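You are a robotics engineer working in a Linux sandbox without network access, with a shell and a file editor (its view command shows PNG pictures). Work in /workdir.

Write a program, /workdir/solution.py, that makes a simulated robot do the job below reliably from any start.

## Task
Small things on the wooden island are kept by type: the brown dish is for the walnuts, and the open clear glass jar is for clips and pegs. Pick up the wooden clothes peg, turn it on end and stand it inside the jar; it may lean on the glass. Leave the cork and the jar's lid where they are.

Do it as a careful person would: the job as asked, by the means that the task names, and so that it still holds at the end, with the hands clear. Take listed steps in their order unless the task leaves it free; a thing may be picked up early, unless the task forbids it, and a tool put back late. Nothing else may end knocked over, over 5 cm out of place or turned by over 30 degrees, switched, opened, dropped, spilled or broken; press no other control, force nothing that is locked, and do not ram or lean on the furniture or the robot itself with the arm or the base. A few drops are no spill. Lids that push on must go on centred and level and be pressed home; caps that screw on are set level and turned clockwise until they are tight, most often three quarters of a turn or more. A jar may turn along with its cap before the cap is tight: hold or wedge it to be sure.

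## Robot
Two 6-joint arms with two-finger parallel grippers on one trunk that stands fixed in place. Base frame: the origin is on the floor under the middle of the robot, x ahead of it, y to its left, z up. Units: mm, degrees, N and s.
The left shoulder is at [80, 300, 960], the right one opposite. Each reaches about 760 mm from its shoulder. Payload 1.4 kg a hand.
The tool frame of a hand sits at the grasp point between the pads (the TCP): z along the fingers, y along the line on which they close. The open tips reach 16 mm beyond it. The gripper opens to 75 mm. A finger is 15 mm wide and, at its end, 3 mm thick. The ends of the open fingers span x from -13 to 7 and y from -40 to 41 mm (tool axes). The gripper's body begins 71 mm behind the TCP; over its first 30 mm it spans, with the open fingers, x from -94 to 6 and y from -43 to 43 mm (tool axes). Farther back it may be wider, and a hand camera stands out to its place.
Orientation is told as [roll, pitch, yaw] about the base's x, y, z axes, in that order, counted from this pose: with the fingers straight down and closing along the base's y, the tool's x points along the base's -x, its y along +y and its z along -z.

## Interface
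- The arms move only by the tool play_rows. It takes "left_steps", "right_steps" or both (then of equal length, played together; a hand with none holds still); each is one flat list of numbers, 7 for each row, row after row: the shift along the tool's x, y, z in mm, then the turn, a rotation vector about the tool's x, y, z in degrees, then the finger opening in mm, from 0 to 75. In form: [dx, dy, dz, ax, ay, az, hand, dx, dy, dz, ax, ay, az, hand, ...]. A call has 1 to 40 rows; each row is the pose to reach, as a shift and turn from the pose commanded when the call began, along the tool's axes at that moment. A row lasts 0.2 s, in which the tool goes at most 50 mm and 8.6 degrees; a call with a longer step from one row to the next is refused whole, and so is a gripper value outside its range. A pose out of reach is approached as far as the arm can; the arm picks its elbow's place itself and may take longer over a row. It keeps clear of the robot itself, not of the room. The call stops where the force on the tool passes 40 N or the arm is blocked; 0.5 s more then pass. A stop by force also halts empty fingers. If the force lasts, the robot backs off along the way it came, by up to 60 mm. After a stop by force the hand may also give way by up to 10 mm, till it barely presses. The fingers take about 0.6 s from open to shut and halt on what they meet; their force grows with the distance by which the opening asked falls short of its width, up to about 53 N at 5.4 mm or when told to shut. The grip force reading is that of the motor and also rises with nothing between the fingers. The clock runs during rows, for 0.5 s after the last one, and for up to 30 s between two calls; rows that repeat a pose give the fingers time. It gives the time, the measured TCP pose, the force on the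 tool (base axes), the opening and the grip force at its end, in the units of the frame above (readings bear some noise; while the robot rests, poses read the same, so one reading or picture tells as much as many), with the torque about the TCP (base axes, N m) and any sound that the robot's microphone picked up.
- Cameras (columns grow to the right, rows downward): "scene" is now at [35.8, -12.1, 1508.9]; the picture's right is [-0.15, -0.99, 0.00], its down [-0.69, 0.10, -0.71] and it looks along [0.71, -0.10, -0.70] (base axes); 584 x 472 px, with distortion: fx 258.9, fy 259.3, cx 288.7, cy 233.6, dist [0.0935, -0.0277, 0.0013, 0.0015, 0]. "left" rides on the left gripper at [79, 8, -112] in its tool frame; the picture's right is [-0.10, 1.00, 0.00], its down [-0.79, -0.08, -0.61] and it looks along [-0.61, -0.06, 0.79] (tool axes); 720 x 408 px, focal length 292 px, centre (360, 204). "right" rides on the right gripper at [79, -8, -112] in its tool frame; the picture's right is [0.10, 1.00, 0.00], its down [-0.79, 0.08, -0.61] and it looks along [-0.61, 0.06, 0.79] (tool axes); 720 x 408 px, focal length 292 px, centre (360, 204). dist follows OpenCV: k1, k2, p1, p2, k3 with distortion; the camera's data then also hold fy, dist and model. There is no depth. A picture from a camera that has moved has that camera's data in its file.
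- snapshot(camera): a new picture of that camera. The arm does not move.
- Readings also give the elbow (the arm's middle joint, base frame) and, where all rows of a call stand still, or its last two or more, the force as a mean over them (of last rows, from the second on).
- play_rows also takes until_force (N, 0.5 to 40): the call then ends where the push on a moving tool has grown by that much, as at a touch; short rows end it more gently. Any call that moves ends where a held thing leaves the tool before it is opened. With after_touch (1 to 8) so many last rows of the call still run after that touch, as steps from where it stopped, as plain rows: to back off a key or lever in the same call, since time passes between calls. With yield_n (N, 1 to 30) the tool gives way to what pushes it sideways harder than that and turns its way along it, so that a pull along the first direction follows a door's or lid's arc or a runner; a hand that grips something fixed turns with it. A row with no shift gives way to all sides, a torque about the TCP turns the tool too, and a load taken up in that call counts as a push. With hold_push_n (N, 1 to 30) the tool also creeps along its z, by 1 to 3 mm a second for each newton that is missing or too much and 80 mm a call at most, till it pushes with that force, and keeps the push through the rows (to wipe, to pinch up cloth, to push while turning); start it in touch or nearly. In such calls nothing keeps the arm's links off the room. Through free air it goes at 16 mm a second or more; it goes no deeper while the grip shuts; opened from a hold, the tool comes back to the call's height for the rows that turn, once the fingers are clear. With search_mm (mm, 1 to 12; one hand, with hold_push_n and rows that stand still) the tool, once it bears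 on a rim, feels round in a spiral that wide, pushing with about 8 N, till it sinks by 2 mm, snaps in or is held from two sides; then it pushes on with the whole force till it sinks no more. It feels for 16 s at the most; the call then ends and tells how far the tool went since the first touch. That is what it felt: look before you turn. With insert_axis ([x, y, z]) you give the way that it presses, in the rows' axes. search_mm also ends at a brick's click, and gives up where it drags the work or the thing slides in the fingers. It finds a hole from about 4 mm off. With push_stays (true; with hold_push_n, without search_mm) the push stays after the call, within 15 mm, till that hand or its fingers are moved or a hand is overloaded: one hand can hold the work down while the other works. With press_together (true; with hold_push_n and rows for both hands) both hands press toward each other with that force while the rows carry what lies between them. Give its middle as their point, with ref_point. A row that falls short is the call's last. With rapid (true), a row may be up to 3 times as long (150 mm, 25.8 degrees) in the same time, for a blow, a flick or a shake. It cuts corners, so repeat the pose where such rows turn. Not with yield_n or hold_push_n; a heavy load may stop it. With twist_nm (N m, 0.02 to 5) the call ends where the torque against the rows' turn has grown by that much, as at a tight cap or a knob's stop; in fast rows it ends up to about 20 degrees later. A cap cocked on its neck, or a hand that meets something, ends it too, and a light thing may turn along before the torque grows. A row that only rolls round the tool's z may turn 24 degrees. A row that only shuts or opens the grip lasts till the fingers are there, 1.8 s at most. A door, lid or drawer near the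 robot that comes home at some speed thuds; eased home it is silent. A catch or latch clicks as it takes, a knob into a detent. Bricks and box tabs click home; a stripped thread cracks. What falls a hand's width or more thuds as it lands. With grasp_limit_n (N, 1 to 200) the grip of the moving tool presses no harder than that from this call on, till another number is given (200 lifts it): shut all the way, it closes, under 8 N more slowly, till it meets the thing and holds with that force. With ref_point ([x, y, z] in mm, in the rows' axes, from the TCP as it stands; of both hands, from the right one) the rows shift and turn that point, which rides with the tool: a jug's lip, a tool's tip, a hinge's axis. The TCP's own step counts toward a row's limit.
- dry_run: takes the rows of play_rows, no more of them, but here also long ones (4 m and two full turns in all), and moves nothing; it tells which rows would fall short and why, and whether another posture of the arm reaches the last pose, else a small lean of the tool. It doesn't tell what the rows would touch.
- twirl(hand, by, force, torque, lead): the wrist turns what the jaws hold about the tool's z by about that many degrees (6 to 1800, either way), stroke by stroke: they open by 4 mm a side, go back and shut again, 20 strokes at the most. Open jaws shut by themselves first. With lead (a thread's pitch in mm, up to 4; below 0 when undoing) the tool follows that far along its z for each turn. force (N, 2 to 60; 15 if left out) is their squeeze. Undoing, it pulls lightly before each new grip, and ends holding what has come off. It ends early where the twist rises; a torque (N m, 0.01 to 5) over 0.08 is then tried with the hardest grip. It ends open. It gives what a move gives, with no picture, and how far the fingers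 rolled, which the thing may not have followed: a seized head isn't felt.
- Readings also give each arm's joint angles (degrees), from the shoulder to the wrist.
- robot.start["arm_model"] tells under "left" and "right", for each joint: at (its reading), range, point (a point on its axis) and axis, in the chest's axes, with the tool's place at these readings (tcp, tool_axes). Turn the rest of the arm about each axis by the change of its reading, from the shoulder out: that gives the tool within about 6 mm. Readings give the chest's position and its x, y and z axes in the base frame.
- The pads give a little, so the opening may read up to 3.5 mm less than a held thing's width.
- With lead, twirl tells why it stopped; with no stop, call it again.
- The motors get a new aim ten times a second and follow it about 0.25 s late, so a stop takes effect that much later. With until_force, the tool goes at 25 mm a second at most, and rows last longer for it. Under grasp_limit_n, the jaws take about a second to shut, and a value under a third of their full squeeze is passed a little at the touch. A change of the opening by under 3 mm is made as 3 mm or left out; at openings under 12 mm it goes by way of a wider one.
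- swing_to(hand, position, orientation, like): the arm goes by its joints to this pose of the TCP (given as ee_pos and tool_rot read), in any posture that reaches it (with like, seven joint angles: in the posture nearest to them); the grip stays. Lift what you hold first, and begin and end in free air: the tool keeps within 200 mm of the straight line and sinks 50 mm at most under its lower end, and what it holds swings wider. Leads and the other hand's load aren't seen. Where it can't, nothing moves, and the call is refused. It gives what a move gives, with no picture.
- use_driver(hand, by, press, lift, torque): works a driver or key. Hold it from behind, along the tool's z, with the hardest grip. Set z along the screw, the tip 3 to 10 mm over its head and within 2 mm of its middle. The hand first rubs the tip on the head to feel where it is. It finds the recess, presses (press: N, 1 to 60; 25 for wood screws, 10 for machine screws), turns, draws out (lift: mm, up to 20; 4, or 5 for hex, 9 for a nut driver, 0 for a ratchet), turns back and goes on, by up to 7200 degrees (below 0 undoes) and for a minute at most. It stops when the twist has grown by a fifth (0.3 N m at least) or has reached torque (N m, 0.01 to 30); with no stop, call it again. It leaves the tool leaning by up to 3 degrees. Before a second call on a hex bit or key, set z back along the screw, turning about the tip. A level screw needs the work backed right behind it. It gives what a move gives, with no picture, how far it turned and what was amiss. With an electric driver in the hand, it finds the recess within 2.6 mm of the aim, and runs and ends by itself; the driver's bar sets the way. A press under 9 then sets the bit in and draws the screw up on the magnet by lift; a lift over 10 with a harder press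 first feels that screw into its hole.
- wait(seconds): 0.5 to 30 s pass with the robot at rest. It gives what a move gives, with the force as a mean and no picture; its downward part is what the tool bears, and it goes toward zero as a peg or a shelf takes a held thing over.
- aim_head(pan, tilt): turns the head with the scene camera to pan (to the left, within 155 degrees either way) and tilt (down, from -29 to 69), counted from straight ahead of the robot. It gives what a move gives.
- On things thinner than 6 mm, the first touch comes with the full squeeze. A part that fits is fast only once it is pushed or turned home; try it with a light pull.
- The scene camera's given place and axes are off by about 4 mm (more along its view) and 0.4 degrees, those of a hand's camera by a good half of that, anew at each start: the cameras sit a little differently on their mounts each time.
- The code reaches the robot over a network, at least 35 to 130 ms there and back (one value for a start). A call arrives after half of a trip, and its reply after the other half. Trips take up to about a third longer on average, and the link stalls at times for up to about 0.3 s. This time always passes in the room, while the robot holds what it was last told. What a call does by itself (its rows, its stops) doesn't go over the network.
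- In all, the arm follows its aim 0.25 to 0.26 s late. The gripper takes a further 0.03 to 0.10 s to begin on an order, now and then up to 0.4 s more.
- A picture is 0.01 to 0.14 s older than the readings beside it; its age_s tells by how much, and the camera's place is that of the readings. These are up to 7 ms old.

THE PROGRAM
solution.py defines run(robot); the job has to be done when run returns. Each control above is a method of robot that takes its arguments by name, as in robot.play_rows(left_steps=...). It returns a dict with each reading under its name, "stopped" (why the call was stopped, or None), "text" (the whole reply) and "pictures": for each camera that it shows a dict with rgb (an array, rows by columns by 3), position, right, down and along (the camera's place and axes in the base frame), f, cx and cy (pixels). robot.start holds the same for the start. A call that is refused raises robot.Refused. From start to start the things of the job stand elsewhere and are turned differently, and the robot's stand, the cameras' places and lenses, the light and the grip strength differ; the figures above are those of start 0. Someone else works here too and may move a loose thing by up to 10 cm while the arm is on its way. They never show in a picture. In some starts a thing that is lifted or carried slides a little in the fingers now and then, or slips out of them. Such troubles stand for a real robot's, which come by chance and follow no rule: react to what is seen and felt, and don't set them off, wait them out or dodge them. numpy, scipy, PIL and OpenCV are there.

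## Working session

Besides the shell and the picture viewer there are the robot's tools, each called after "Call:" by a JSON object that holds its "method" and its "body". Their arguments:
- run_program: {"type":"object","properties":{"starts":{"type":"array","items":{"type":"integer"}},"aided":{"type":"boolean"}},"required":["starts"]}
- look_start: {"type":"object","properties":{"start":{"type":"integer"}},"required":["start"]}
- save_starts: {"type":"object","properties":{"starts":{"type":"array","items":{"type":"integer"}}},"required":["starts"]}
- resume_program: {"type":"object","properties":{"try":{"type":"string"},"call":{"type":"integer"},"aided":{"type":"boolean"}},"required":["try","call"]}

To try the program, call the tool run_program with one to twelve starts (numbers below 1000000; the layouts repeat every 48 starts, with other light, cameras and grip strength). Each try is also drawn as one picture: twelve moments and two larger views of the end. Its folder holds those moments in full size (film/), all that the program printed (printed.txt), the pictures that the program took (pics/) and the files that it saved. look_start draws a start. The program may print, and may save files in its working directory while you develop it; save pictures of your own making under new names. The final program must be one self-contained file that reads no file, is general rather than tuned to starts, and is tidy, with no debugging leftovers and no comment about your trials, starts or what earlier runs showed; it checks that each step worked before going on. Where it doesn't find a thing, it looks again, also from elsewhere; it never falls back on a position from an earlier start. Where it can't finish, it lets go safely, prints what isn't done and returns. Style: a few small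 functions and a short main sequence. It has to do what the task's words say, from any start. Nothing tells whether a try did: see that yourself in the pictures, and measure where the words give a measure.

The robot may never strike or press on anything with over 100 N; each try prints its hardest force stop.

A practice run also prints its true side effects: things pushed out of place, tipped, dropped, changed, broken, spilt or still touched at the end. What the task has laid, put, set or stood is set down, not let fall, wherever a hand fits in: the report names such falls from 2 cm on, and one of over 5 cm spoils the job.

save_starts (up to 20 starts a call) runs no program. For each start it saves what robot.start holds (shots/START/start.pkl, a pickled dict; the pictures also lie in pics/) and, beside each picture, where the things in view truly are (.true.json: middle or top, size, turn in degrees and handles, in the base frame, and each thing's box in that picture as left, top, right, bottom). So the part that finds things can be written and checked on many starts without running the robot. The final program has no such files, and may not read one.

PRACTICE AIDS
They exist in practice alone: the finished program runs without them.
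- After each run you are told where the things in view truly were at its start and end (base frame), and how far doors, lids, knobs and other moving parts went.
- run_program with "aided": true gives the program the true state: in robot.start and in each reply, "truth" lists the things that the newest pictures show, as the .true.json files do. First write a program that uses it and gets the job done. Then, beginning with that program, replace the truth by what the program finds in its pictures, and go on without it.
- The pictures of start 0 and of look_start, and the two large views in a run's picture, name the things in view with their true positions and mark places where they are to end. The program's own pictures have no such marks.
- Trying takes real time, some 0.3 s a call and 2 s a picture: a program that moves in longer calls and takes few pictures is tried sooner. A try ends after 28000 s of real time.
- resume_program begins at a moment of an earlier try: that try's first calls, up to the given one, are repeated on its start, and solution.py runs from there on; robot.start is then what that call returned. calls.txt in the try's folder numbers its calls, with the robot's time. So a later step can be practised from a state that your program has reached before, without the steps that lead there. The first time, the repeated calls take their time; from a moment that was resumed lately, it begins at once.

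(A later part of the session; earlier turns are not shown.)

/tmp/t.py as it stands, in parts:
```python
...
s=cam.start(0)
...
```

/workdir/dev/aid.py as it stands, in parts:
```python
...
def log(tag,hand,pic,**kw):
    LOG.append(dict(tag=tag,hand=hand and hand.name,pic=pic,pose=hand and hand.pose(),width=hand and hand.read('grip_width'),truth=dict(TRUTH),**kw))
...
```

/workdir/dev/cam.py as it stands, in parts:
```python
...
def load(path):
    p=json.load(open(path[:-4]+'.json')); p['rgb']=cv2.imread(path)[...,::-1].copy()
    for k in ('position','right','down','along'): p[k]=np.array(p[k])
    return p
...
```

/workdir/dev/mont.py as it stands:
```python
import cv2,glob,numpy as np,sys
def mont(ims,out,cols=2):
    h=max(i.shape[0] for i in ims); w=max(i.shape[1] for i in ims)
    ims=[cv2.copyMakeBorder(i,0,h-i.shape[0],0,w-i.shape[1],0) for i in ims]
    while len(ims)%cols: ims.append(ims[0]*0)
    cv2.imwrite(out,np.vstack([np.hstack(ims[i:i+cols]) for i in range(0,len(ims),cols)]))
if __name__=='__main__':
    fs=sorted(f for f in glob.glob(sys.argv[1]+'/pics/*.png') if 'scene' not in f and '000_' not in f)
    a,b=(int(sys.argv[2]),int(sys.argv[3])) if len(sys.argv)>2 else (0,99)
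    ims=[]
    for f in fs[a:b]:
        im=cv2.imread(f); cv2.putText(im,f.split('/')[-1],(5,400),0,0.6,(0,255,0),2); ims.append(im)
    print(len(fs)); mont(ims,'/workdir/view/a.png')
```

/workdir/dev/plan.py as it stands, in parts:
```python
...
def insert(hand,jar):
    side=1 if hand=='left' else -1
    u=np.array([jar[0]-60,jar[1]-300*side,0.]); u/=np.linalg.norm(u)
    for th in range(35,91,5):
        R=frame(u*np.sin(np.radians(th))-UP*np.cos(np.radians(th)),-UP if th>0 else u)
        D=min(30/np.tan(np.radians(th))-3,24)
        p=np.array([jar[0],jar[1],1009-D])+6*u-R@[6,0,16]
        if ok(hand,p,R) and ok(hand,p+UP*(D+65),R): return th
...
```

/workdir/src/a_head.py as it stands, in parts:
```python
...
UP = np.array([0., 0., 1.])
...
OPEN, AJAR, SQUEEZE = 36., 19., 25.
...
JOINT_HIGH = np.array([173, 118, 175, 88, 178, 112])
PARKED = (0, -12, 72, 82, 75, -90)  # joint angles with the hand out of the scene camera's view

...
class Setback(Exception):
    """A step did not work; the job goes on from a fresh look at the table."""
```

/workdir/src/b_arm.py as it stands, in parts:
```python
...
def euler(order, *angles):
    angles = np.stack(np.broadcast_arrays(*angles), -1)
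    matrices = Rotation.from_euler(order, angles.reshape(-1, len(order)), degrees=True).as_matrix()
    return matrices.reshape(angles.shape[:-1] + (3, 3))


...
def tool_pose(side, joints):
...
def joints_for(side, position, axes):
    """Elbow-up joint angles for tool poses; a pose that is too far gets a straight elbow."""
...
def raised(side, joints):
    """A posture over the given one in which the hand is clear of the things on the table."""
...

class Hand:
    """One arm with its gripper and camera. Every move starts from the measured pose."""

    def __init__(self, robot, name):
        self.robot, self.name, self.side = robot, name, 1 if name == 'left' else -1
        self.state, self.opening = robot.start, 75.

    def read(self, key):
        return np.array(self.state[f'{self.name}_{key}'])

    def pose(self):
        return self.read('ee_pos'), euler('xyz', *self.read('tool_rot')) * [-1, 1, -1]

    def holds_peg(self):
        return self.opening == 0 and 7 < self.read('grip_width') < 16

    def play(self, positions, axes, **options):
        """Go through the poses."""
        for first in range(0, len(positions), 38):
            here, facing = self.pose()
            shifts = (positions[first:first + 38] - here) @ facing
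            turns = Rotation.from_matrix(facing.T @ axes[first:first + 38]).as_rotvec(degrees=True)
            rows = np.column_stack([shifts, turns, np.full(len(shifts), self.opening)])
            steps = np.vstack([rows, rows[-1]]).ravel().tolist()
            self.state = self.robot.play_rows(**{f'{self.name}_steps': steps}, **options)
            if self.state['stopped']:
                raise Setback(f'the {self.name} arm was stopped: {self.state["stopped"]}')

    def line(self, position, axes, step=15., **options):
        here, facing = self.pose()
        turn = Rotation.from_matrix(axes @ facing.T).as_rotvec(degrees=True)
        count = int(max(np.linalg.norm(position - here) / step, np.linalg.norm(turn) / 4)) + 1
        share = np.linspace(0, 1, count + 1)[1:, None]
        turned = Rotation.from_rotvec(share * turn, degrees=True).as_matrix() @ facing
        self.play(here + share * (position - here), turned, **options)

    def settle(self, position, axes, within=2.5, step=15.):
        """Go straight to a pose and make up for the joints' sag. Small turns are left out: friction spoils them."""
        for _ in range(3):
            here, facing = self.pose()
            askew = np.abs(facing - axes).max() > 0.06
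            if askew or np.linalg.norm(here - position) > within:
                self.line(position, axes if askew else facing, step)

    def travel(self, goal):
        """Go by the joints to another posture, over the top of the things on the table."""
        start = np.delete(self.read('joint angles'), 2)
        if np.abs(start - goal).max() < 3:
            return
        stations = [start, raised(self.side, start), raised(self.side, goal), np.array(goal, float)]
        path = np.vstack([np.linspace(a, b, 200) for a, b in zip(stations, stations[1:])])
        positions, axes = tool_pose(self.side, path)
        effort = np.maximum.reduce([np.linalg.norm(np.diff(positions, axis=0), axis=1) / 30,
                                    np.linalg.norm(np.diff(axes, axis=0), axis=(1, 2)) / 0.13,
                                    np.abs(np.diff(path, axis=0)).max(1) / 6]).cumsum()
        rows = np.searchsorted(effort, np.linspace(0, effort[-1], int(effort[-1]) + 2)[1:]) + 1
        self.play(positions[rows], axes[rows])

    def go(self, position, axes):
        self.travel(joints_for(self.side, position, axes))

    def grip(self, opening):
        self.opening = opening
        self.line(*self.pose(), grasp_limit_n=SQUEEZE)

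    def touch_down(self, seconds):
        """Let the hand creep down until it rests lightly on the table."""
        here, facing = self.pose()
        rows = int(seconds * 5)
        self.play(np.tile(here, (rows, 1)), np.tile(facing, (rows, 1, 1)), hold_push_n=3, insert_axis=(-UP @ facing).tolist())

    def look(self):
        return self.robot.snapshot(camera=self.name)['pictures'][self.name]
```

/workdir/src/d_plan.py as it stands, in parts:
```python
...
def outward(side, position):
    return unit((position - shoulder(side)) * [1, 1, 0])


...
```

```bash
cd /workdir; cut -c1-190 runs/011_start58/printed.txt | sed -n '7,17p;50,65p'; echo; cut -c1-190 runs/011_start77/printed.txt | sed -n '8,34p'; cat runs/011_start58/calls.txt | sed -n 1,25p | cut -c1-160
```

```text
 22.6 l n12 d140.2 [527.9, 157.0, 1008.1] [-1.8, 0.8, 0.0] 36.0 [ 15  42   0  42  74  76 -31] 
 23.6 l n2 d11.0 [529.5, 155.7, 985.2] [6.9, -1.6, 2.1] 36.0 [ 15  42   0  46  71  76 -31] 
 24.7 l n2 d12.1 [529.8, 155.4, 1011.1] [-8.3, 2.5, -2.6] 36.0 [ 15  42   0  41  74  76 -31] 
 25.7 l n2 d13.9 [527.5, 155.6, 980.7] [10.9, -1.3, 3.0] 36.0 [ 15  41   0  48  70  76 -31] 
peg [567.0, 140.0, 925.0] -49.0 0
 27.1 l n4 d38.4 [565.9, 145.3, 987.5] [-7.7, 3.0, -2.1] 36.0 [ 15  56   0  21  79  76 -31] 
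 28.3 l n3 d18.6 [553.5, 148.2, 950.3] [14.2, -3.1, 4.7] 36.0 [ 15  51   0  38  71  76 -31] 
 29.3 l n3 d21.2 [570.1, 143.1, 983.0] [-7.3, 2.1, -3.2] 36.0 [ 15  57   0  20  78  76 -31] 
peg [567.0, 140.0, 925.0] -49.0 0
 30.5 l n3 d28.8 [566.1, 144.6, 952.6] [12.9, -3.4, 3.2] 36.0 [ 15  55   0  30  73  76 -31] 
SETBACK the left arm was stopped: stopped in row 3 (left hand): the force on the tool passed its limit at 40 N (the readings are from after the stop); the commanded pose is now the measured 
left [  0.   0.  30.   0. -28.] None Way(cost=np.float64(1.2499999999999911), direction=np.float64(-35.79661340573624), tilt=np.int64(45), forward=8, depth=np.float64(24.500000000000004))
 100.9 l n31 d112.5 [391.7, 48.9, 995.9] [1.5, -0.9, 0.2] 35.8 [20 24  0 82 70 60 98] 
peg [394.0, 9.0, 925.0] -103.0 0
 102.3 l n3 d29.1 [401.9, 45.1, 978.3] [-0.8, 0.0, 1.9] 35.8 [20 26  0 84 66 60 98] 
 103.3 l n2 d9.3 [402.2, 44.8, 968.1] [0.6, -0.1, 2.1] 35.8 [20 26  0 85 64 60 98] 
peg [394.0, 9.0, 925.0] -103.0 0
 104.5 l n2 d13.0 [402.4, 43.8, 955.2] [0.5, 0.3, 2.4] 35.8 [20 27  0 88 61 60 98] 
peg [394.0, 9.0, 925.0] -103.0 0
 107.8 l n13 T0.0 [401.0, 43.5, 939.6] [1.5, 0.7, 4.3] 35.7 [20 27  0 91 57 59 98] 
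peg [394.0, 9.0, 925.0] -103.0 0
 109.6 l n2 d0.0 [404.7, 43.1, 938.9] [-1.6, 1.5, 3.2] 18.6 [20 27  0 91 56 59 98] 
 111.2 l n5 T0.0 [404.9, 43.0, 938.7] [1.7, 0.9, 6.3] 18.4 [20 27  0 91 56 59 98] 
 112.8 l n2 d0.0 [407.7, 43.0, 937.8] [1.1, 1.4, 4.4] 0.0 [20 27  0 91 54 59 98] 
 113.9 l n2 d14.0 [401.3, 46.2, 938.1] [-6.0, 3.0, -1.0] 0.0 [20 27  0 91 57 60 98] 
 116.0 l n6 d60.0 [397.7, 49.1, 987.6] [-0.5, -0.3, -1.8] 0.0 [20 24  0 84 66 60 98] 
SETBACK the fingers missed the peg

 30.2 l n10 d150.9 [554.2, 80.6, 1001.0] [-1.9, 1.1, 0.4] 35.9 [ 27  44   0  42  60 104  20] 
peg [597.0, 66.0, 925.0] -2.0 0
 31.9 l n5 d48.7 [588.8, 64.4, 966.9] [-4.0, 1.8, 0.2] 35.9 [ 26  62   0  18  67 104  21] 
 32.9 l n2 d2.9 [588.8, 65.6, 968.7] [-2.2, 0.8, 0.1] 35.9 [ 26  62   0  17  68 104  20] 
peg [597.0, 66.0, 925.0] -2.0 0
 34.0 l n2 d13.9 [585.5, 67.1, 941.1] [5.6, -3.5, 0.8] 35.9 [ 26  57   0  33  59 104  20] 
 35.0 l n2 d14.0 [590.2, 66.5, 975.5] [-1.4, 0.8, 1.7] 35.9 [ 26  60   0  19  67 104  20] 
 36.1 l n3 d20.8 [586.7, 67.0, 940.4] [-3.9, 1.4, -1.6] 35.9 [ 26  56   0  34  58 104  20] 
SETBACK the left arm was stopped: stopped in row 3 (left hand): the force on the tool passed its limit at 40 N (the readings are from after the stop); the commanded pose is now the measured 
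 42.1 l n27 d415.7 [360.2, 300.2, 1199.3] [2.1, -0.6, 4.1] 75.0 [  0 -12   0  72  81  75 -90] 
 47.8 r n18 d263.8 [524.3, -115.7, 1097.3] [-2.8, -1.1, -1.4] 75.0 [22 37  0 33 72 90  0] 
 51.9 r n17 d267.4 [360.9, -296.0, 1197.5] [1.9, 1.8, 2.2] 75.0 [  1 -12   0  72  82  76 -89] 
 55.7 l n16 d226.7 [464.2, 123.2, 1107.7] [-1.6, 0.4, -0.4] 75.0 [23 27  0 43 78 90  0] 
truth {'name': 'clothes peg', 'centre': [597.0, 66.0, 925.0], 'size': [72.0, 12.0, 10.0], 'yaw': -2.0, 'tilt': 0, 'foot_top_z': [920.0, 930.0]} [629. -71. 920.]
left [180   0 -35   0   0] [array([507., -60., 920.]), np.float64(324.0)] Way(cost=np.float64(34.03033978369648), direction=np.float64(-33.10519829971435), tilt=np.int64(62), forward=8, dept
 59.4 l n10 d150.0 [555.6, 79.9, 1001.8] [1.4, -1.3, 2.4] 35.9 [ 26  45   0  40  62 104  20] 
peg [597.0, 66.0, 925.0] -2.0 0
 61.1 l n5 d48.1 [587.7, 64.8, 969.2] [-2.0, 1.3, 0.1] 35.9 [ 26  62   0  17  68 104  20] 
peg [597.0, 66.0, 925.0] -2.0 0
 62.2 l n2 d14.4 [585.6, 67.6, 936.5] [-3.9, 2.1, -4.7] 35.9 [ 26  57   0  33  59 104  20] 
 63.4 l n3 d18.5 [587.3, 67.1, 968.3] [-1.3, 0.4, -0.7] 35.9 [ 26  60   0  20  67 104  20] 
 64.4 l n2 d13.5 [589.4, 65.6, 945.5] [4.7, -2.2, 1.2] 35.9 [ 26  60   0  26  63 104  20] 
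peg [597.0, 66.0, 925.0] -2.0 0
 67.7 l n13 T0.0 [589.9, 65.1, 935.3] [3.8, -3.7, 4.4] 35.9 [ 26  55   0  38  54 104  20] 
peg [597.0, 66.0, 925.0] -2.0 0
 69.4 l n2 d0.0 [590.6, 64.5, 935.1] [-0.7, 0.5, 1.4] 19.9 [ 26  55   0  37  54 104  20] 
 71.0 l n5 T0.0 [590.5, 64.4, 934.3] [4.8, -3.0, 5.6] 19.9 [ 26  55   0  39  53 104  20] 
1 5.4 s play_rows
2 10.6 s play_rows
3 11.9 s aim_head
4 12.0 s snapshot
5 16.3 s play_rows
6 16.6 s snapshot
7 18.6 s play_rows
8 18.8 s snapshot
9 22.6 s play_rows
10 23.6 s play_rows
11 24.7 s play_rows
12 25.7 s play_rows
13 25.8 s snapshot
14 27.1 s play_rows
15 28.3 s play_rows
16 29.3 s play_rows
17 29.5 s snapshot
18 30.5 s play_rows
19 34.6 s play_rows
20 35.7 s aim_head
21 35.8 s snapshot
22 40.1 s play_rows
23 40.2 s snapshot
24 42.3 s play_rows
25 42.4 s snapshot
```

```bash
cd /workdir; cat > dev/exp_fric.py <<'EOF'

import pickle
def run(robot):
    LOG=[]
    for name in ('left','right'):
        h=Hand(robot,name); side=h.side
        for q0 in ((10,20,70,70,85,10),(5,42,35,45,85,-40)):
            q=np.array(q0,float); p,R=tool_pose(side,q)
            h.travel(q)
            rot=Rotation.from_matrix(R*[-1,1,-1]).as_euler('xyz',degrees=True)
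            h.state=robot.swing_to(hand=name,position=p.tolist(),orientation=rot.tolist(),like=np.insert(q,2,0).tolist())
            LOG.append((name,q.copy(),np.delete(h.read('joint angles'),2),h.read('ft_force'),h.read('moment'),h.pose(),h.state['text'][:100]))
            for d in [3]+[-0.6]*8+[0.6]*8+[0,0,-4,4]:
                q1=q+d; p1,R1=tool_pose(side,q1)
                n=3 if abs(d)>1 else 1; rows=[]
                for k in list(range(1,n+1))+[n]:
                    pk,Rk=tool_pose(side,q+d*k/n)
                    rows+=[*((pk-p)@R),*Rotation.from_matrix(R.T@Rk).as_rotvec(degrees=True),75]
                h.state=robot.play_rows(**{name+'_steps':[float(v) for v in rows]})
                q,p,R=q1,p1,R1
                LOG.append((name,q.copy(),np.delete(h.read('joint angles'),2),h.read('ft_force'),h.read('moment'),h.pose(),h.state['text'][:100]))
        h.travel(PARKED)
    pickle.dump(LOG,open('log.pkl','wb'))
EOF
cat src/a_head.py src/b_arm.py dev/exp_fric.py > solution.py; python -c "
import solution as s, numpy as np
for q in ((10,20,70,70,85,10),(5,42,35,45,85,-40)):
  for d in (-4,0,3): print(s.tool_pose(1,np.array(q,float)+d)[0])"
```

```text
[ 470.32527923  226.14707558 1082.65837961]
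[ 446.45869984  209.41044681 1028.67086867]
[423.57696899 199.9531808  993.44821967]
[ 667.29207996  293.57392436 1198.98512833]
[ 668.22598744  260.52041132 1112.8706712 ]
[ 658.48358068  236.75159901 1051.37567352]
```

```bash
cd /workdir; sed -i 's/((10,20,70,70,85,10),(5,42,35,45,85,-40))/((10,8,64,75,85,10),(5,39,35,45,85,-40))/' dev/exp_fric.py; cat src/a_head.py src/b_arm.py dev/exp_fric.py > solution.py; python -c "
import solution as s, numpy as np
for q in ((10,8,64,75,85,10),(5,39,35,45,85,-40)):
  for d in (-4,0,3): print(s.tool_pose(1,np.array(q,float)+d)[0])"
```

```text
[ 424.11956626  231.00349171 1185.78196495]
[ 415.65373599  214.84219308 1130.15995092]
[ 403.28299942  204.63841285 1092.22220787]
[ 653.98170196  293.80625787 1229.39512888]
[ 659.45118604  261.28810697 1143.50548746]
[ 652.95876992  237.52806053 1081.68179811]
```

Call:
{"method": "run_program", "body": {"starts": [0,5]}}

```text
start 0: the program ran to its end; ended at 110 s after 94 calls; force stops 0; side effects: none; picture: runs/012_start0/film.png
truly, at the start (base frame, mm): clothes peg middle [589.0, 4.0, 925.0], turned -33.0 degrees; nut jar top [501.0, -147.0, 924.0], turned -140.0 degrees; cork middle [497.0, 200.0, 939.0], turned 90.0 degrees; nut cracker lever middle [460.0, -393.0, 1062.0], turned to -31.9 degrees (shut -32.0, open 9.0); nut cracker middle [460.0, -400.0, 957.0], turned -90.0 degrees; walnut middle [639.0, -452.0, 944.0], turned 113.0 degrees; jar lid middle [660.0, 100.0, 927.0], turned 90.0 degrees; nut jar middle [501.0, -147.0, 964.0], turned -140.0 degrees; walnut middle [660.0, -416.0, 944.0], turned 113.0 degrees; side plate middle [660.0, -440.0, 932.0], turned 95.0 degrees
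truly, at the end (base frame, mm): clothes peg middle [589.0, 4.0, 925.0], turned -33.0 degrees; nut jar top [501.0, -147.0, 924.0], turned -140.0 degrees; nut cracker lever middle [460.0, -393.0, 1062.0], turned to -31.9 degrees (shut -32.0, open 9.0); nut cracker middle [460.0, -400.0, 957.0], turned -90.0 degrees; cork middle [497.0, 200.0, 939.0], turned 90.0 degrees; nut jar middle [501.0, -147.0, 964.0], turned -140.0 degrees; walnut middle [639.0, -452.0, 944.0], turned 113.0 degrees; walnut middle [660.0, -416.0, 944.0], turned 113.0 degrees; side plate middle [660.0, -440.0, 932.0], turned 95.0 degrees; walnut middle [681.0, -452.0, 944.0], turned 103.0 degrees; jar lid middle [660.0, 100.0, 927.0], turned 90.0 degrees
truly, parts that move: nut cracker lever turns from -32 (shut) to 9 (open) degrees: -31.9 at the start, -31.9 to -31.9 on the way, -31.9 at the end

start 5: the program ran to its end; ended at 111 s after 94 calls; force stops 0; side effects: none; picture: runs/012_start5/film.png
truly, at the start (base frame, mm): clothes peg middle [582.0, 119.0, 925.0], turned -161.0 degrees; nut jar top [579.0, -23.0, 924.0], turned -116.0 degrees; cork middle [555.0, 250.0, 939.0], turned 90.0 degrees; nut cracker lever middle [510.0, -343.0, 1062.0], turned to -31.9 degrees (shut -32.0, open 9.0); nut cracker middle [510.0, -350.0, 957.0], turned -90.0 degrees; nut jar middle [579.0, -23.0, 964.0], turned -116.0 degrees; jar lid middle [710.0, 150.0, 927.0], turned 90.0 degrees
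truly, at the end (base frame, mm): clothes peg middle [582.0, 119.0, 925.0], turned -161.0 degrees; nut jar top [579.0, -23.0, 924.0], turned -116.0 degrees; nut cracker lever middle [510.0, -343.0, 1062.0], turned to -31.9 degrees (shut -32.0, open 9.0); nut cracker middle [510.0, -350.0, 957.0], turned -90.0 degrees; cork middle [555.0, 250.0, 939.0], turned 90.0 degrees; nut jar middle [579.0, -23.0, 964.0], turned -116.0 degrees; walnut middle [689.0, -402.0, 944.0], turned 113.0 degrees; walnut middle [710.0, -366.0, 944.0], turned 113.0 degrees
truly, parts that move: nut cracker lever turns from -32 (shut) to 9 (open) degrees: -31.9 at the start, -31.9 to -31.9 on the way, -31.9 at the end
```

```bash
cd /workdir; python -c "
import pickle,numpy as np
np.set_printoptions(precision=1,suppress=True,linewidth=170)
L=pickle.load(open('runs/012_start0/log.pkl','rb'))
for l in L[:22]: print(l[1][0].round(1),l[2]-l[1],l[3])
for s in (0,5):
  L=pickle.load(open(f'runs/012_start{s}/log.pkl','rb'))
  for b in range(4):
    E=np.array([l[2]-l[1] for l in L[22*b:22*b+22]])
    up=E[[1,16,17,21]].mean(0); dn=E[[8,9,20]].mean(0)
    print(s,L[22*b][0],'band',(dn-up)/2,'sag',(dn+up)/2)
"
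```

```text
10.0 [ 0.   0.4  0.   0.7  0.2 -0.2] [-0.9  0.5 -1.9]
13.0 [-0.3 -0.3 -0.3 -0.1 -0.3 -0.5] [0.6 0.4 1.8]
12.4 [ 0.   0.3  0.2  0.2 -0.1  0. ] [-1.2 -0.6 -1.4]
11.8 [0.1 0.5 0.6 0.2 0.2 0.4] [-0.2 -0.6 -1.2]
11.2 [0.2 0.6 0.5 0.4 0.3 0.2] [ 0.8 -1.2 -1.6]
10.6 [ 0.1  0.6  0.3  0.4  0.2 -0. ] [ 0.6 -1.  -0.4]
10.0 [ 0.1  0.6  0.4  0.4  0.1 -0.1] [ 0.5 -1.1 -1.7]
9.4 [0.2 0.5 0.6 0.2 0.3 0.5] [ 0.  -1.6 -1.4]
8.8 [0.4 0.7 0.1 0.4 0.6 0.4] [-0.3 -0.4 -1.9]
8.2 [0.1 0.6 0.1 0.4 0.2 0.3] [ 1.1 -0.5 -0.4]
8.8 [-0.1 -0.1 -0.1 -0.3 -0.2 -0. ] [-0.2  0.6  1.1]
9.4 [-0.1 -0.2 -0.4 -0.1 -0.  -0.1] [-3.1  0.5 -2.1]
10.0 [-0.3  0.1 -1.   0.3 -0.5 -0.4] [-1.4  1.  -0.5]
10.6 [-0.3 -0.1 -0.5 -0.  -0.4 -0.4] [-0.1  0.3  0.6]
11.2 [-0.2 -0.1 -1.   0.1 -0.2 -0.3] [0.  1.1 0.9]
11.8 [-0.3 -0.4 -0.8  0.1 -0.2 -0.4] [0.  0.8 1.1]
12.4 [-0.4 -0.5 -0.3 -0.1 -0.2 -0.3] [1.1 0.3 0.6]
13.0 [-0.4 -0.5 -0.4 -0.1 -0.5 -0.6] [0.8 0.  1.3]
13.0 [-0.4 -0.5 -0.4 -0.1 -0.5 -0.6] [1.2 0.3 1.6]
13.0 [-0.4 -0.5 -0.4 -0.1 -0.5 -0.6] [0.9 0.8 1. ]
9.0 [ 0.7  1.  -1.   1.2  0.7  0.7] [-0.6 -1.2 -1.8]
13.0 [ 0.  -0.6  0.1 -0.5 -0.3 -0.1] [-1.   0.6  0.4]
0 left band [ 0.3  0.6 -0.   0.4  0.4  0.4] sag [ 0.1  0.1 -0.2  0.2  0.1  0. ]
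0 left band [ 0.1  1.2 -1.1  0.9  0.2  0.2] sag [ 0.   0.4 -0.5  0.2  0.   0.1]
0 right band [0.1 0.5 0.3 0.3 0.3 0.2] sag [0.1 0.1 0.1 0.  0.1 0.1]
0 right band [ 0.2  0.6  0.2 -0.1  0.3  0.3] sag [ 0.1  0.1 -0.3  0.3  0.1 -0. ]
5 left band [0.3 0.5 0.1 0.5 0.3 0.3] sag [ 0.   0.1 -0.2  0.2  0.1  0. ]
5 left band [ 0.2  0.7 -0.4  0.5  0.4  0.3] sag [-0.1  0.5 -0.8  0.3 -0.1 -0.1]
5 right band [0.3 0.4 0.2 0.3 0.3 0.3] sag [-0.1  0.3 -0.2  0.2  0.  -0.1]
5 right band [0.2 0.5 0.2 0.3 0.3 0.3] sag [-0.  -0.1  0.3 -0.1 -0.  -0.1]
```

```bash
cd /workdir; python - <<'EOF'
s=open('src/b_arm.py').read()
i=s.index('class Hand:')
s=s[:i]+'''class Hand:
    """One arm with its gripper and camera. Every move starts from the measured pose."""

    def __init__(self, robot, name):
        self.robot, self.name, self.side = robot, name, 1 if name == 'left' else -1
        self.state, self.opening, self.drag = robot.start, 75., np.zeros(6)

    def read(self, key):
        return np.array(self.state[f'{self.name}_{key}'])

    def pose(self):
        return self.read('ee_pos'), euler('xyz', *self.read('tool_rot')) * [-1, 1, -1]

    def holds_peg(self):
        return self.opening == 0 and 7 < self.read('grip_width') < 16

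    def send(self, shifts, turns, **options):
        rows = np.column_stack([shifts, turns, np.full(len(shifts), self.opening)])
        steps = np.vstack([rows, rows[-1]]).ravel().tolist()
        self.state = self.robot.play_rows(**{f'{self.name}_steps': steps}, **options)
        if self.state['stopped']:
            self.drag = np.zeros(6)
            raise Setback(f'the {self.name} arm was stopped: {self.state["stopped"]}')

    def play(self, postures):
        """Go from the first posture through the others. Each joint's aim leads by what its friction holds back."""
        drags = [self.drag]
        for change in np.diff(postures, axis=0):
            drags.append(np.clip(drags[-1] + 4 * change, -FRICTION, FRICTION))
        positions, axes = tool_pose(self.side, postures + drags)
        self.drag = drags[-1]
        for first in range(0, len(postures) - 1, 38):
            part = slice(first + 1, first + 39)
            turns = Rotation.from_matrix(axes[first].T @ axes[part]).as_rotvec(degrees=True)
            self.send((positions[part] - positions[first]) @ axes[first], turns)

    def line(self, position, axes, step=15.):
        here, facing = self.pose()
        turn = Rotation.from_matrix(axes @ facing.T).as_rotvec(degrees=True)
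        count = int(max(np.linalg.norm(position - here) / step, np.linalg.norm(turn) / 4)) + 1
        share = np.linspace(0, 1, count + 1)[:, None]
        turned = Rotation.from_rotvec(share * turn, degrees=True).as_matrix() @ facing
        self.play(joints_for(self.side, here + share * (position - here), turned))

    def settle(self, position, axes, within=2.5, step=15.):
        """Go straight to a pose, and again if the arm comes to rest off it."""
        for _ in range(3):
            here, facing = self.pose()
            if np.abs(facing - axes).max() > 0.05 or np.linalg.norm(here - position) > within:
                self.line(position, axes, step)

    def travel(self, goal):
        """Go by the joints to another posture, over the top of the things on the table."""
        start = np.delete(self.read('joint angles'), 2)
        if np.abs(start - goal).max() < 3:
            return
        stations = [start, raised(self.side, start), raised(self.side, goal), np.array(goal, float)]
        path = np.vstack([np.linspace(a, b, 200) for a, b in zip(stations, stations[1:])])
        positions, axes = tool_pose(self.side, path)
        effort = np.maximum.reduce([np.linalg.norm(np.diff(positions, axis=0), axis=1) / 30,
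                                    np.linalg.norm(np.diff(axes, axis=0), axis=(1, 2)) / 0.13,
                                    np.abs(np.diff(path, axis=0)).max(1) / 6]).cumsum()
        rows = np.searchsorted(effort, np.linspace(0, effort[-1], int(effort[-1]) + 2)[1:]) + 1
        self.play(path[[0, *rows]])

    def go(self, position, axes):
        self.travel(joints_for(self.side, position, axes))

    def grip(self, opening):
        self.opening = opening
        self.send(*np.zeros((2, 1, 3)), grasp_limit_n=SQUEEZE)

    def touch_down(self, seconds):
        """Let the hand creep down until it rests lightly on the table."""
        self.send(*np.zeros((2, int(seconds * 5), 3)), hold_push_n=3, insert_axis=(-UP @ self.pose()[1]).tolist())

    def look(self):
        return self.robot.snapshot(camera=self.name)['pictures'][self.name]
'''
open('src/b_arm.py','w').write(s)
s=open('src/a_head.py').read()
s=s.replace("PARKED =","FRICTION = np.array([0.25, 0.45, 0.25, 0.3, 0.3, 0.3])  # how far each joint trails its aim\nPARKED =")
open('src/a_head.py','w').write(s)
EOF
cat > dev/exp_small.py <<'EOF'

import pickle
def run(robot):
    global FRICTION
    LOG=[]; F0=FRICTION.copy()
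    h=Hand(robot,'left')
    for q0 in ((10,8,64,75,85,10),(15,42,38,55,76,-31),(20,48,27,50,104,20)):
      for gain in (0,1):
        rng=np.random.default_rng(0)
        FRICTION=F0*gain+1e-9
        q=np.array(q0,float); p,R=tool_pose(1,q); h.travel(q+4); h.travel(q)
        for k in range(10):
            t=p+rng.normal(size=3)*[3,4,6]-6*outward(1,p)
            e=[]
            for it in range(2):
                h.line(t,R); e.append(h.pose()[0]-t)
            LOG.append((q0,gain,e))
    pickle.dump(LOG,open('log.pkl','wb'))
EOF
cat src/a_head.py src/b_arm.py src/c_see.py src/d_plan.py dev/exp_small.py > solution.py; python -c "
import solution as s, numpy as np
for q in ((10,8,64,75,85,10),(15,42,38,55,76,-31),(20,48,27,50,104,20)):
  for d in (0,4): print(s.tool_pose(1,np.array(q,float)+d)[0])"
```

```text
[ 415.65373599  214.84219308 1130.15995092]
[ 398.19976202  201.71738129 1080.42113193]
[ 606.95923819  134.55608294 1060.85232545]
[578.14722343 111.85158727 988.22867392]
[ 641.39162052  115.66535655 1087.06239906]
[ 619.00388907   88.7370168  1010.6955931 ]
```

```bash
cd /workdir; sed -i 's/h.travel(q+4)/h.travel(q-4)/' dev/exp_small.py; cat src/a_head.py src/b_arm.py src/c_see.py src/d_plan.py dev/exp_small.py > solution.py
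```

```text
(no output)
```

Call:
{"method": "run_program", "body": {"starts": [0,48]}}

```text
start 0: the program ran to its end; ended at 145 s after 132 calls; force stops 0; side effects: none; picture: runs/013_start0/film.png
truly, at the start (base frame, mm): clothes peg middle [589.0, 4.0, 925.0], turned -33.0 degrees; nut jar top [501.0, -147.0, 924.0], turned -140.0 degrees; cork middle [497.0, 200.0, 939.0], turned 90.0 degrees; nut cracker lever middle [460.0, -393.0, 1062.0], turned to -31.9 degrees (shut -32.0, open 9.0); nut cracker middle [460.0, -400.0, 957.0], turned -90.0 degrees; walnut middle [639.0, -452.0, 944.0], turned 113.0 degrees; jar lid middle [660.0, 100.0, 927.0], turned 90.0 degrees; nut jar middle [501.0, -147.0, 964.0], turned -140.0 degrees; walnut middle [660.0, -416.0, 944.0], turned 113.0 degrees; side plate middle [660.0, -440.0, 932.0], turned 95.0 degrees
truly, at the end (base frame, mm): clothes peg middle [589.0, 4.0, 925.0], turned -33.0 degrees; nut jar top [501.0, -147.0, 924.0], turned -140.0 degrees; jar lid middle [660.0, 100.0, 927.0], turned 90.0 degrees; cork middle [497.0, 200.0, 939.0], turned 90.0 degrees; nut cracker lever middle [460.0, -393.0, 1062.0], turned to -31.9 degrees (shut -32.0, open 9.0); nut cracker middle [460.0, -400.0, 957.0], turned -90.0 degrees; nut jar middle [501.0, -147.0, 964.0], turned -140.0 degrees; walnut middle [639.0, -452.0, 944.0], turned 113.0 degrees; wooden bowl middle [900.0, -190.0, 996.0], turned 90.0 degrees; walnut middle [660.0, -416.0, 944.0], turned 113.0 degrees; side plate middle [660.0, -440.0, 932.0], turned 95.0 degrees
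truly, parts that move: nut cracker lever turns from -32 (shut) to 9 (open) degrees: -31.9 at the start, -31.9 to -31.9 on the way, -31.9 at the end

start 48: the program ran to its end; ended at 149 s after 132 calls; force stops 0; side effects: none; picture: runs/013_start48/film.png
truly, at the start (base frame, mm): clothes peg middle [589.0, 4.0, 925.0], turned -33.0 degrees; nut jar top [501.0, -147.0, 924.0], turned -140.0 degrees; cork middle [497.0, 200.0, 939.0], turned 90.0 degrees; nut cracker lever middle [460.0, -393.0, 1062.0], turned to -31.9 degrees (shut -32.0, open 9.0); nut cracker middle [460.0, -400.0, 957.0], turned -90.0 degrees; walnut middle [639.0, -452.0, 944.0], turned 113.0 degrees; nut jar middle [501.0, -147.0, 964.0], turned -140.0 degrees; jar lid middle [660.0, 100.0, 927.0], turned 90.0 degrees; walnut middle [660.0, -416.0, 944.0], turned 113.0 degrees; side plate middle [660.0, -440.0, 932.0], turned 95.0 degrees
truly, at the end (base frame, mm): clothes peg middle [589.0, 4.0, 925.0], turned -33.0 degrees; nut jar top [501.0, -147.0, 924.0], turned -140.0 degrees; jar lid middle [660.0, 100.0, 927.0], turned 90.0 degrees; cork middle [497.0, 200.0, 939.0], turned 90.0 degrees; nut cracker lever middle [460.0, -393.0, 1062.0], turned to -31.9 degrees (shut -32.0, open 9.0); nut cracker middle [460.0, -400.0, 957.0], turned -90.0 degrees; nut jar middle [501.0, -147.0, 964.0], turned -140.0 degrees; walnut middle [639.0, -452.0, 944.0], turned 113.0 degrees; wooden bowl middle [900.0, -190.0, 996.0], turned 90.0 degrees; walnut middle [660.0, -416.0, 944.0], turned 113.0 degrees; side plate middle [660.0, -440.0, 932.0], turned 95.0 degrees
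truly, parts that move: nut cracker lever turns from -32 (shut) to 9 (open) degrees: -31.9 at the start, -31.9 to -31.9 on the way, -31.9 at the end
```

```bash
cd /workdir; python -c "
import pickle,numpy as np,glob
np.set_printoptions(precision=1,suppress=True,linewidth=170)
for d in sorted(glob.glob('runs/013*')):
  L=pickle.load(open(d+'/log.pkl','rb'))
  for b in range(6):
    E=np.array([l[2] for l in L[10*b:10*b+10]]); print(L[10*b][:2],'rms1',np.sqrt((E[:,0]**2).mean(0)),'rms2',np.sqrt((E[:,1]**2).mean(0)),'max',np.abs(E).max((0,2)))
"
```

```text
((10, 8, 64, 75, 85, 10), 0) rms1 [1.5 1.4 3.4] rms2 [0.9 0.6 1.3] max [8.2 2.3]
((10, 8, 64, 75, 85, 10), 1) rms1 [0.9 0.9 2.2] rms2 [0.7 0.6 1.5] max [4.7 2.6]
((15, 42, 38, 55, 76, -31), 0) rms1 [2.1 2.2 9.1] rms2 [0.8 1.  2.5] max [19.2  4.6]
((15, 42, 38, 55, 76, -31), 1) rms1 [0.7 1.2 5.2] rms2 [0.8 1.  2. ] max [8.3 4.1]
((20, 48, 27, 50, 104, 20), 0) rms1 [1.8 2.2 9.8] rms2 [1.4 1.1 5.3] max [16.7  7.8]
((20, 48, 27, 50, 104, 20), 1) rms1 [1.  1.  6.5] rms2 [0.9 1.1 5.7] max [11.  11.5]
((10, 8, 64, 75, 85, 10), 0) rms1 [1.9 1.3 3. ] rms2 [0.8 0.4 1.3] max [5.3 3. ]
((10, 8, 64, 75, 85, 10), 1) rms1 [1.  1.1 2. ] rms2 [0.9 1.  1.3] max [3.3 2.4]
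((15, 42, 38, 55, 76, -31), 0) rms1 [2.  1.7 7.1] rms2 [1.  1.1 3.2] max [13.2  7.7]
((15, 42, 38, 55, 76, -31), 1) rms1 [1.4 0.9 4.4] rms2 [1.4 1.3 2.4] max [9.  5.4]
((20, 48, 27, 50, 104, 20), 0) rms1 [1.5 1.8 6.1] rms2 [0.7 1.1 2.9] max [15.9  5.1]
((20, 48, 27, 50, 104, 20), 1) rms1 [0.7 1.  4.8] rms2 [0.8 1.1 3.3] max [12.6  5.5]
```

```bash
cd /workdir; cat > dev/data.py <<'EOF'
import pickle,glob,sys,numpy as np,cv2
sys.path.insert(0,'/workdir/dev'); sys.path.insert(0,'/workdir')
from mont import mont
np.set_printoptions(precision=2,suppress=True,linewidth=170)
def logs(tags,pat=('runs/010*','runs/011*')):
    out=[]
    for p in pat:
        for d in sorted(glob.glob('/workdir/'+p)):
            for k,l in enumerate(pickle.load(open(d+'/log.pkl','rb'))):
                if l['tag'] in tags: l['id']=d.split('/')[-1].replace('_start','s')+f'.{k}'; out.append(l)
    return out
def bgr(p): return p['rgb'][...,::-1].copy()
EOF
python - <<'EOF'
import sys; sys.path.insert(0,'dev')
from data import *
L=logs(['viewjar','viewpeg']); print(len(L))
seen=set(); ims=[]
for l in L:
    k=(l['id'].split('.')[0],l['tag'])
    if k in seen: continue
    seen.add(k); im=bgr(l['pic'])[:260,130:590].copy(); cv2.putText(im,l['id']+l['tag'],(5,250),0,0.5,(0,255,0),1); ims.append(im)
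mont(ims[:24],'view/a.png',4)
EOF
```

```text
78
```

View /workdir/view/a.png

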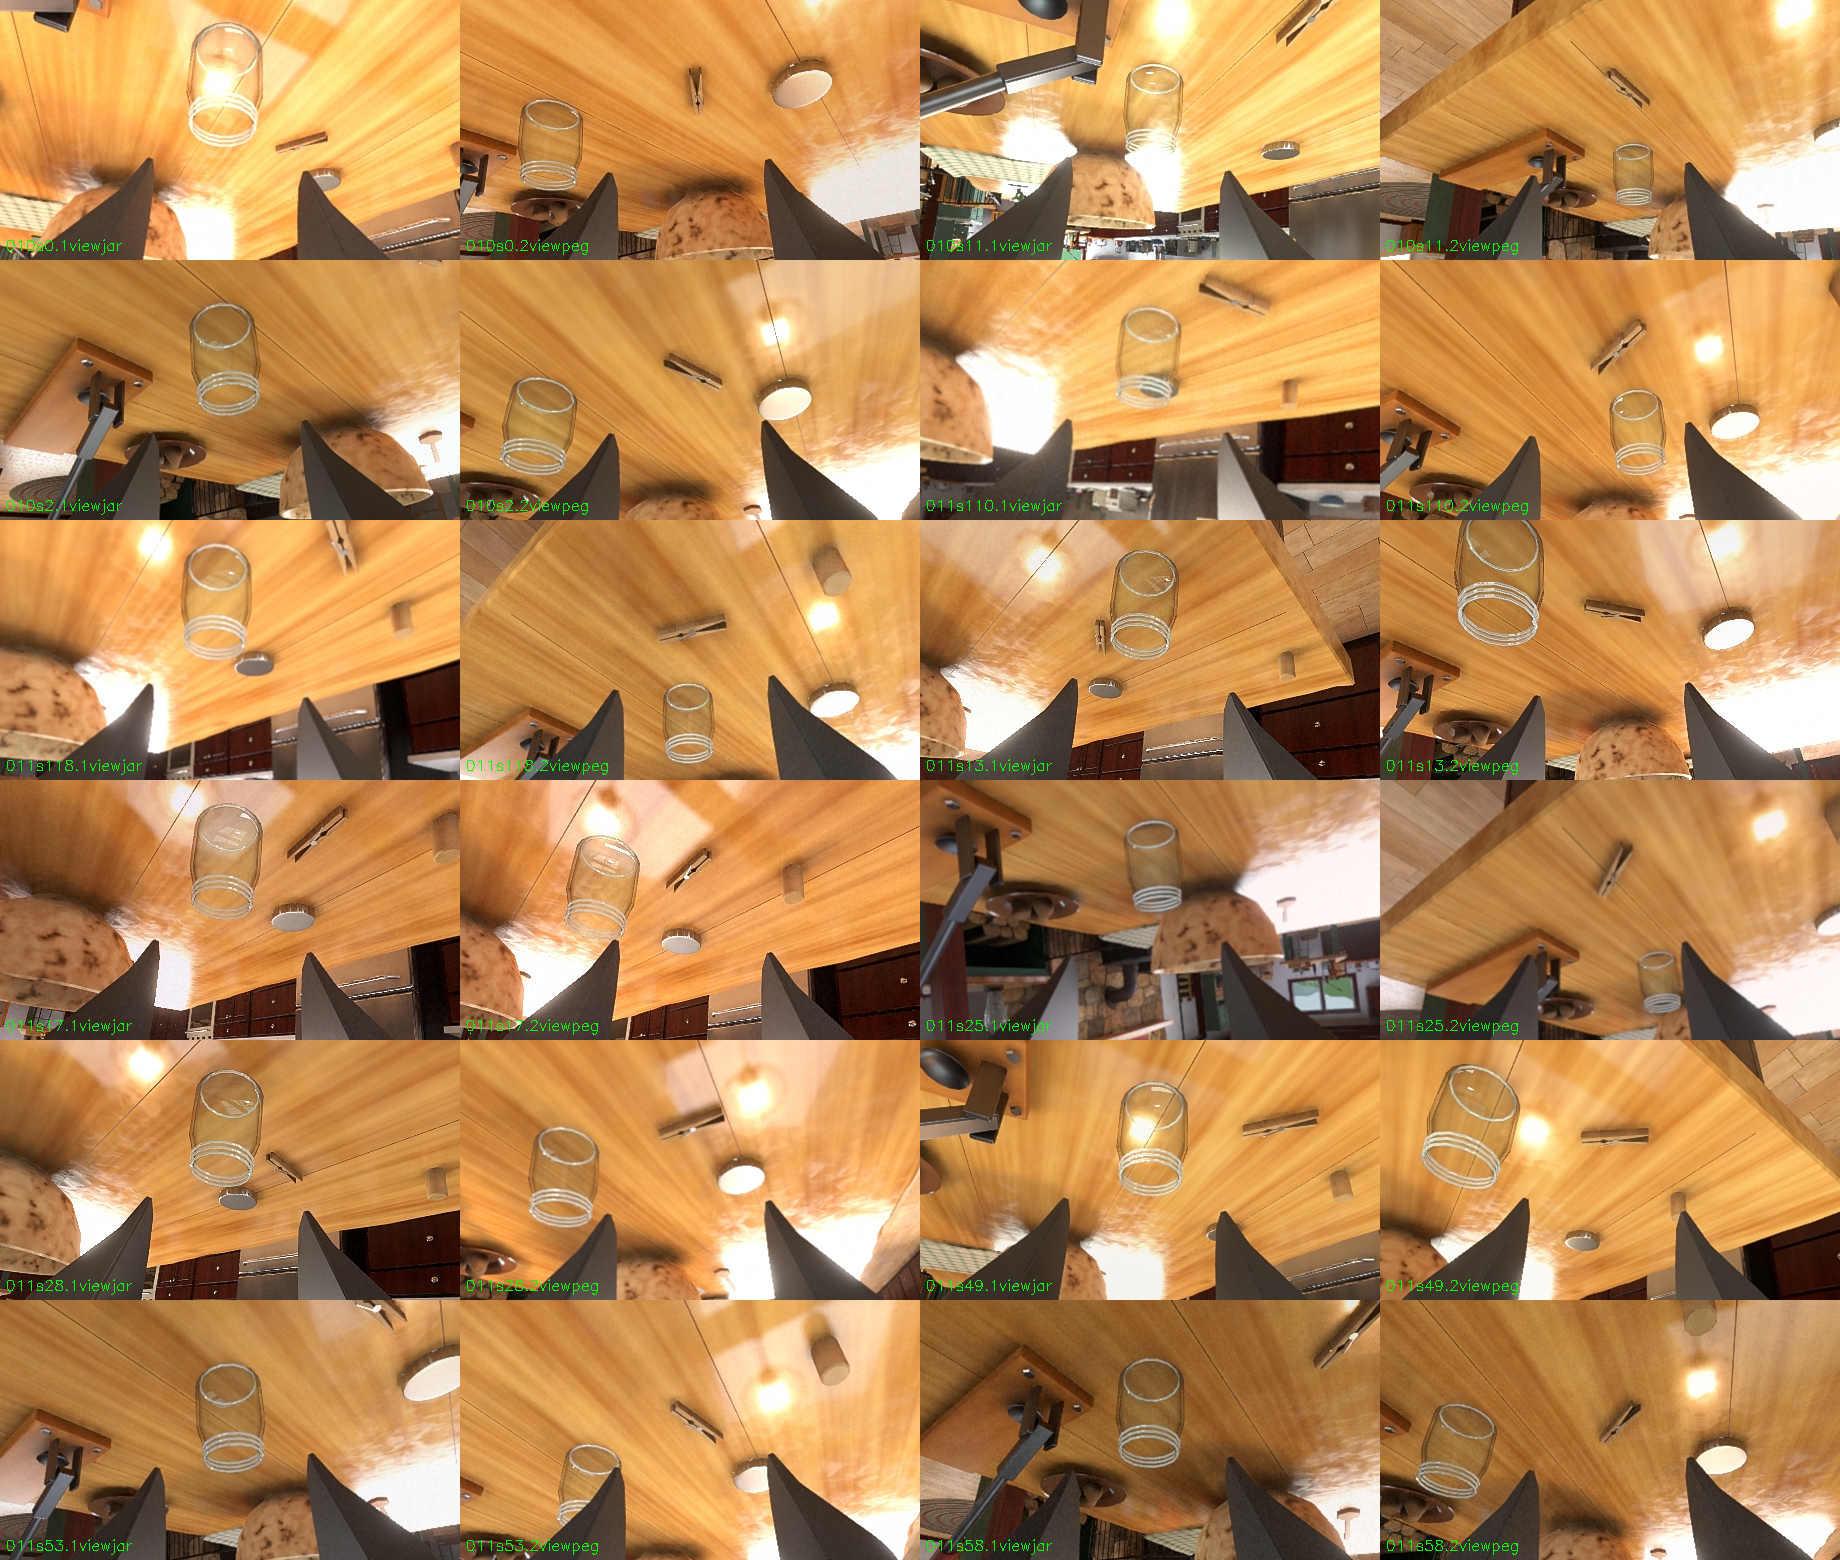

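```bash
cd /workdir; python - <<'EOF'
import sys; sys.path.insert(0,'dev')
from data import *
L=logs(['held']); print(len(L))
ims=[]
for l in L:
    im=bgr(l['pic'])[:260,220:500].copy(); cv2.putText(im,l['id']+' t%d'%l['grasp'][2],(5,250),0,0.5,(0,255,0),1); ims.append(im)
mont(ims[:24],'view/a.png',6)
L=[l for l in logs(['peg']) if l['search']>3]; print(len(L))
ims=[]
for l in L[::3]:
    im=bgr(l['pic'])[:240,220:500].copy(); cv2.putText(im,l['id'],(5,230),0,0.5,(0,255,0),1); ims.append(im)
mont(ims[:24],'view/b.png',6)
EOF
```

```text
15
77
```

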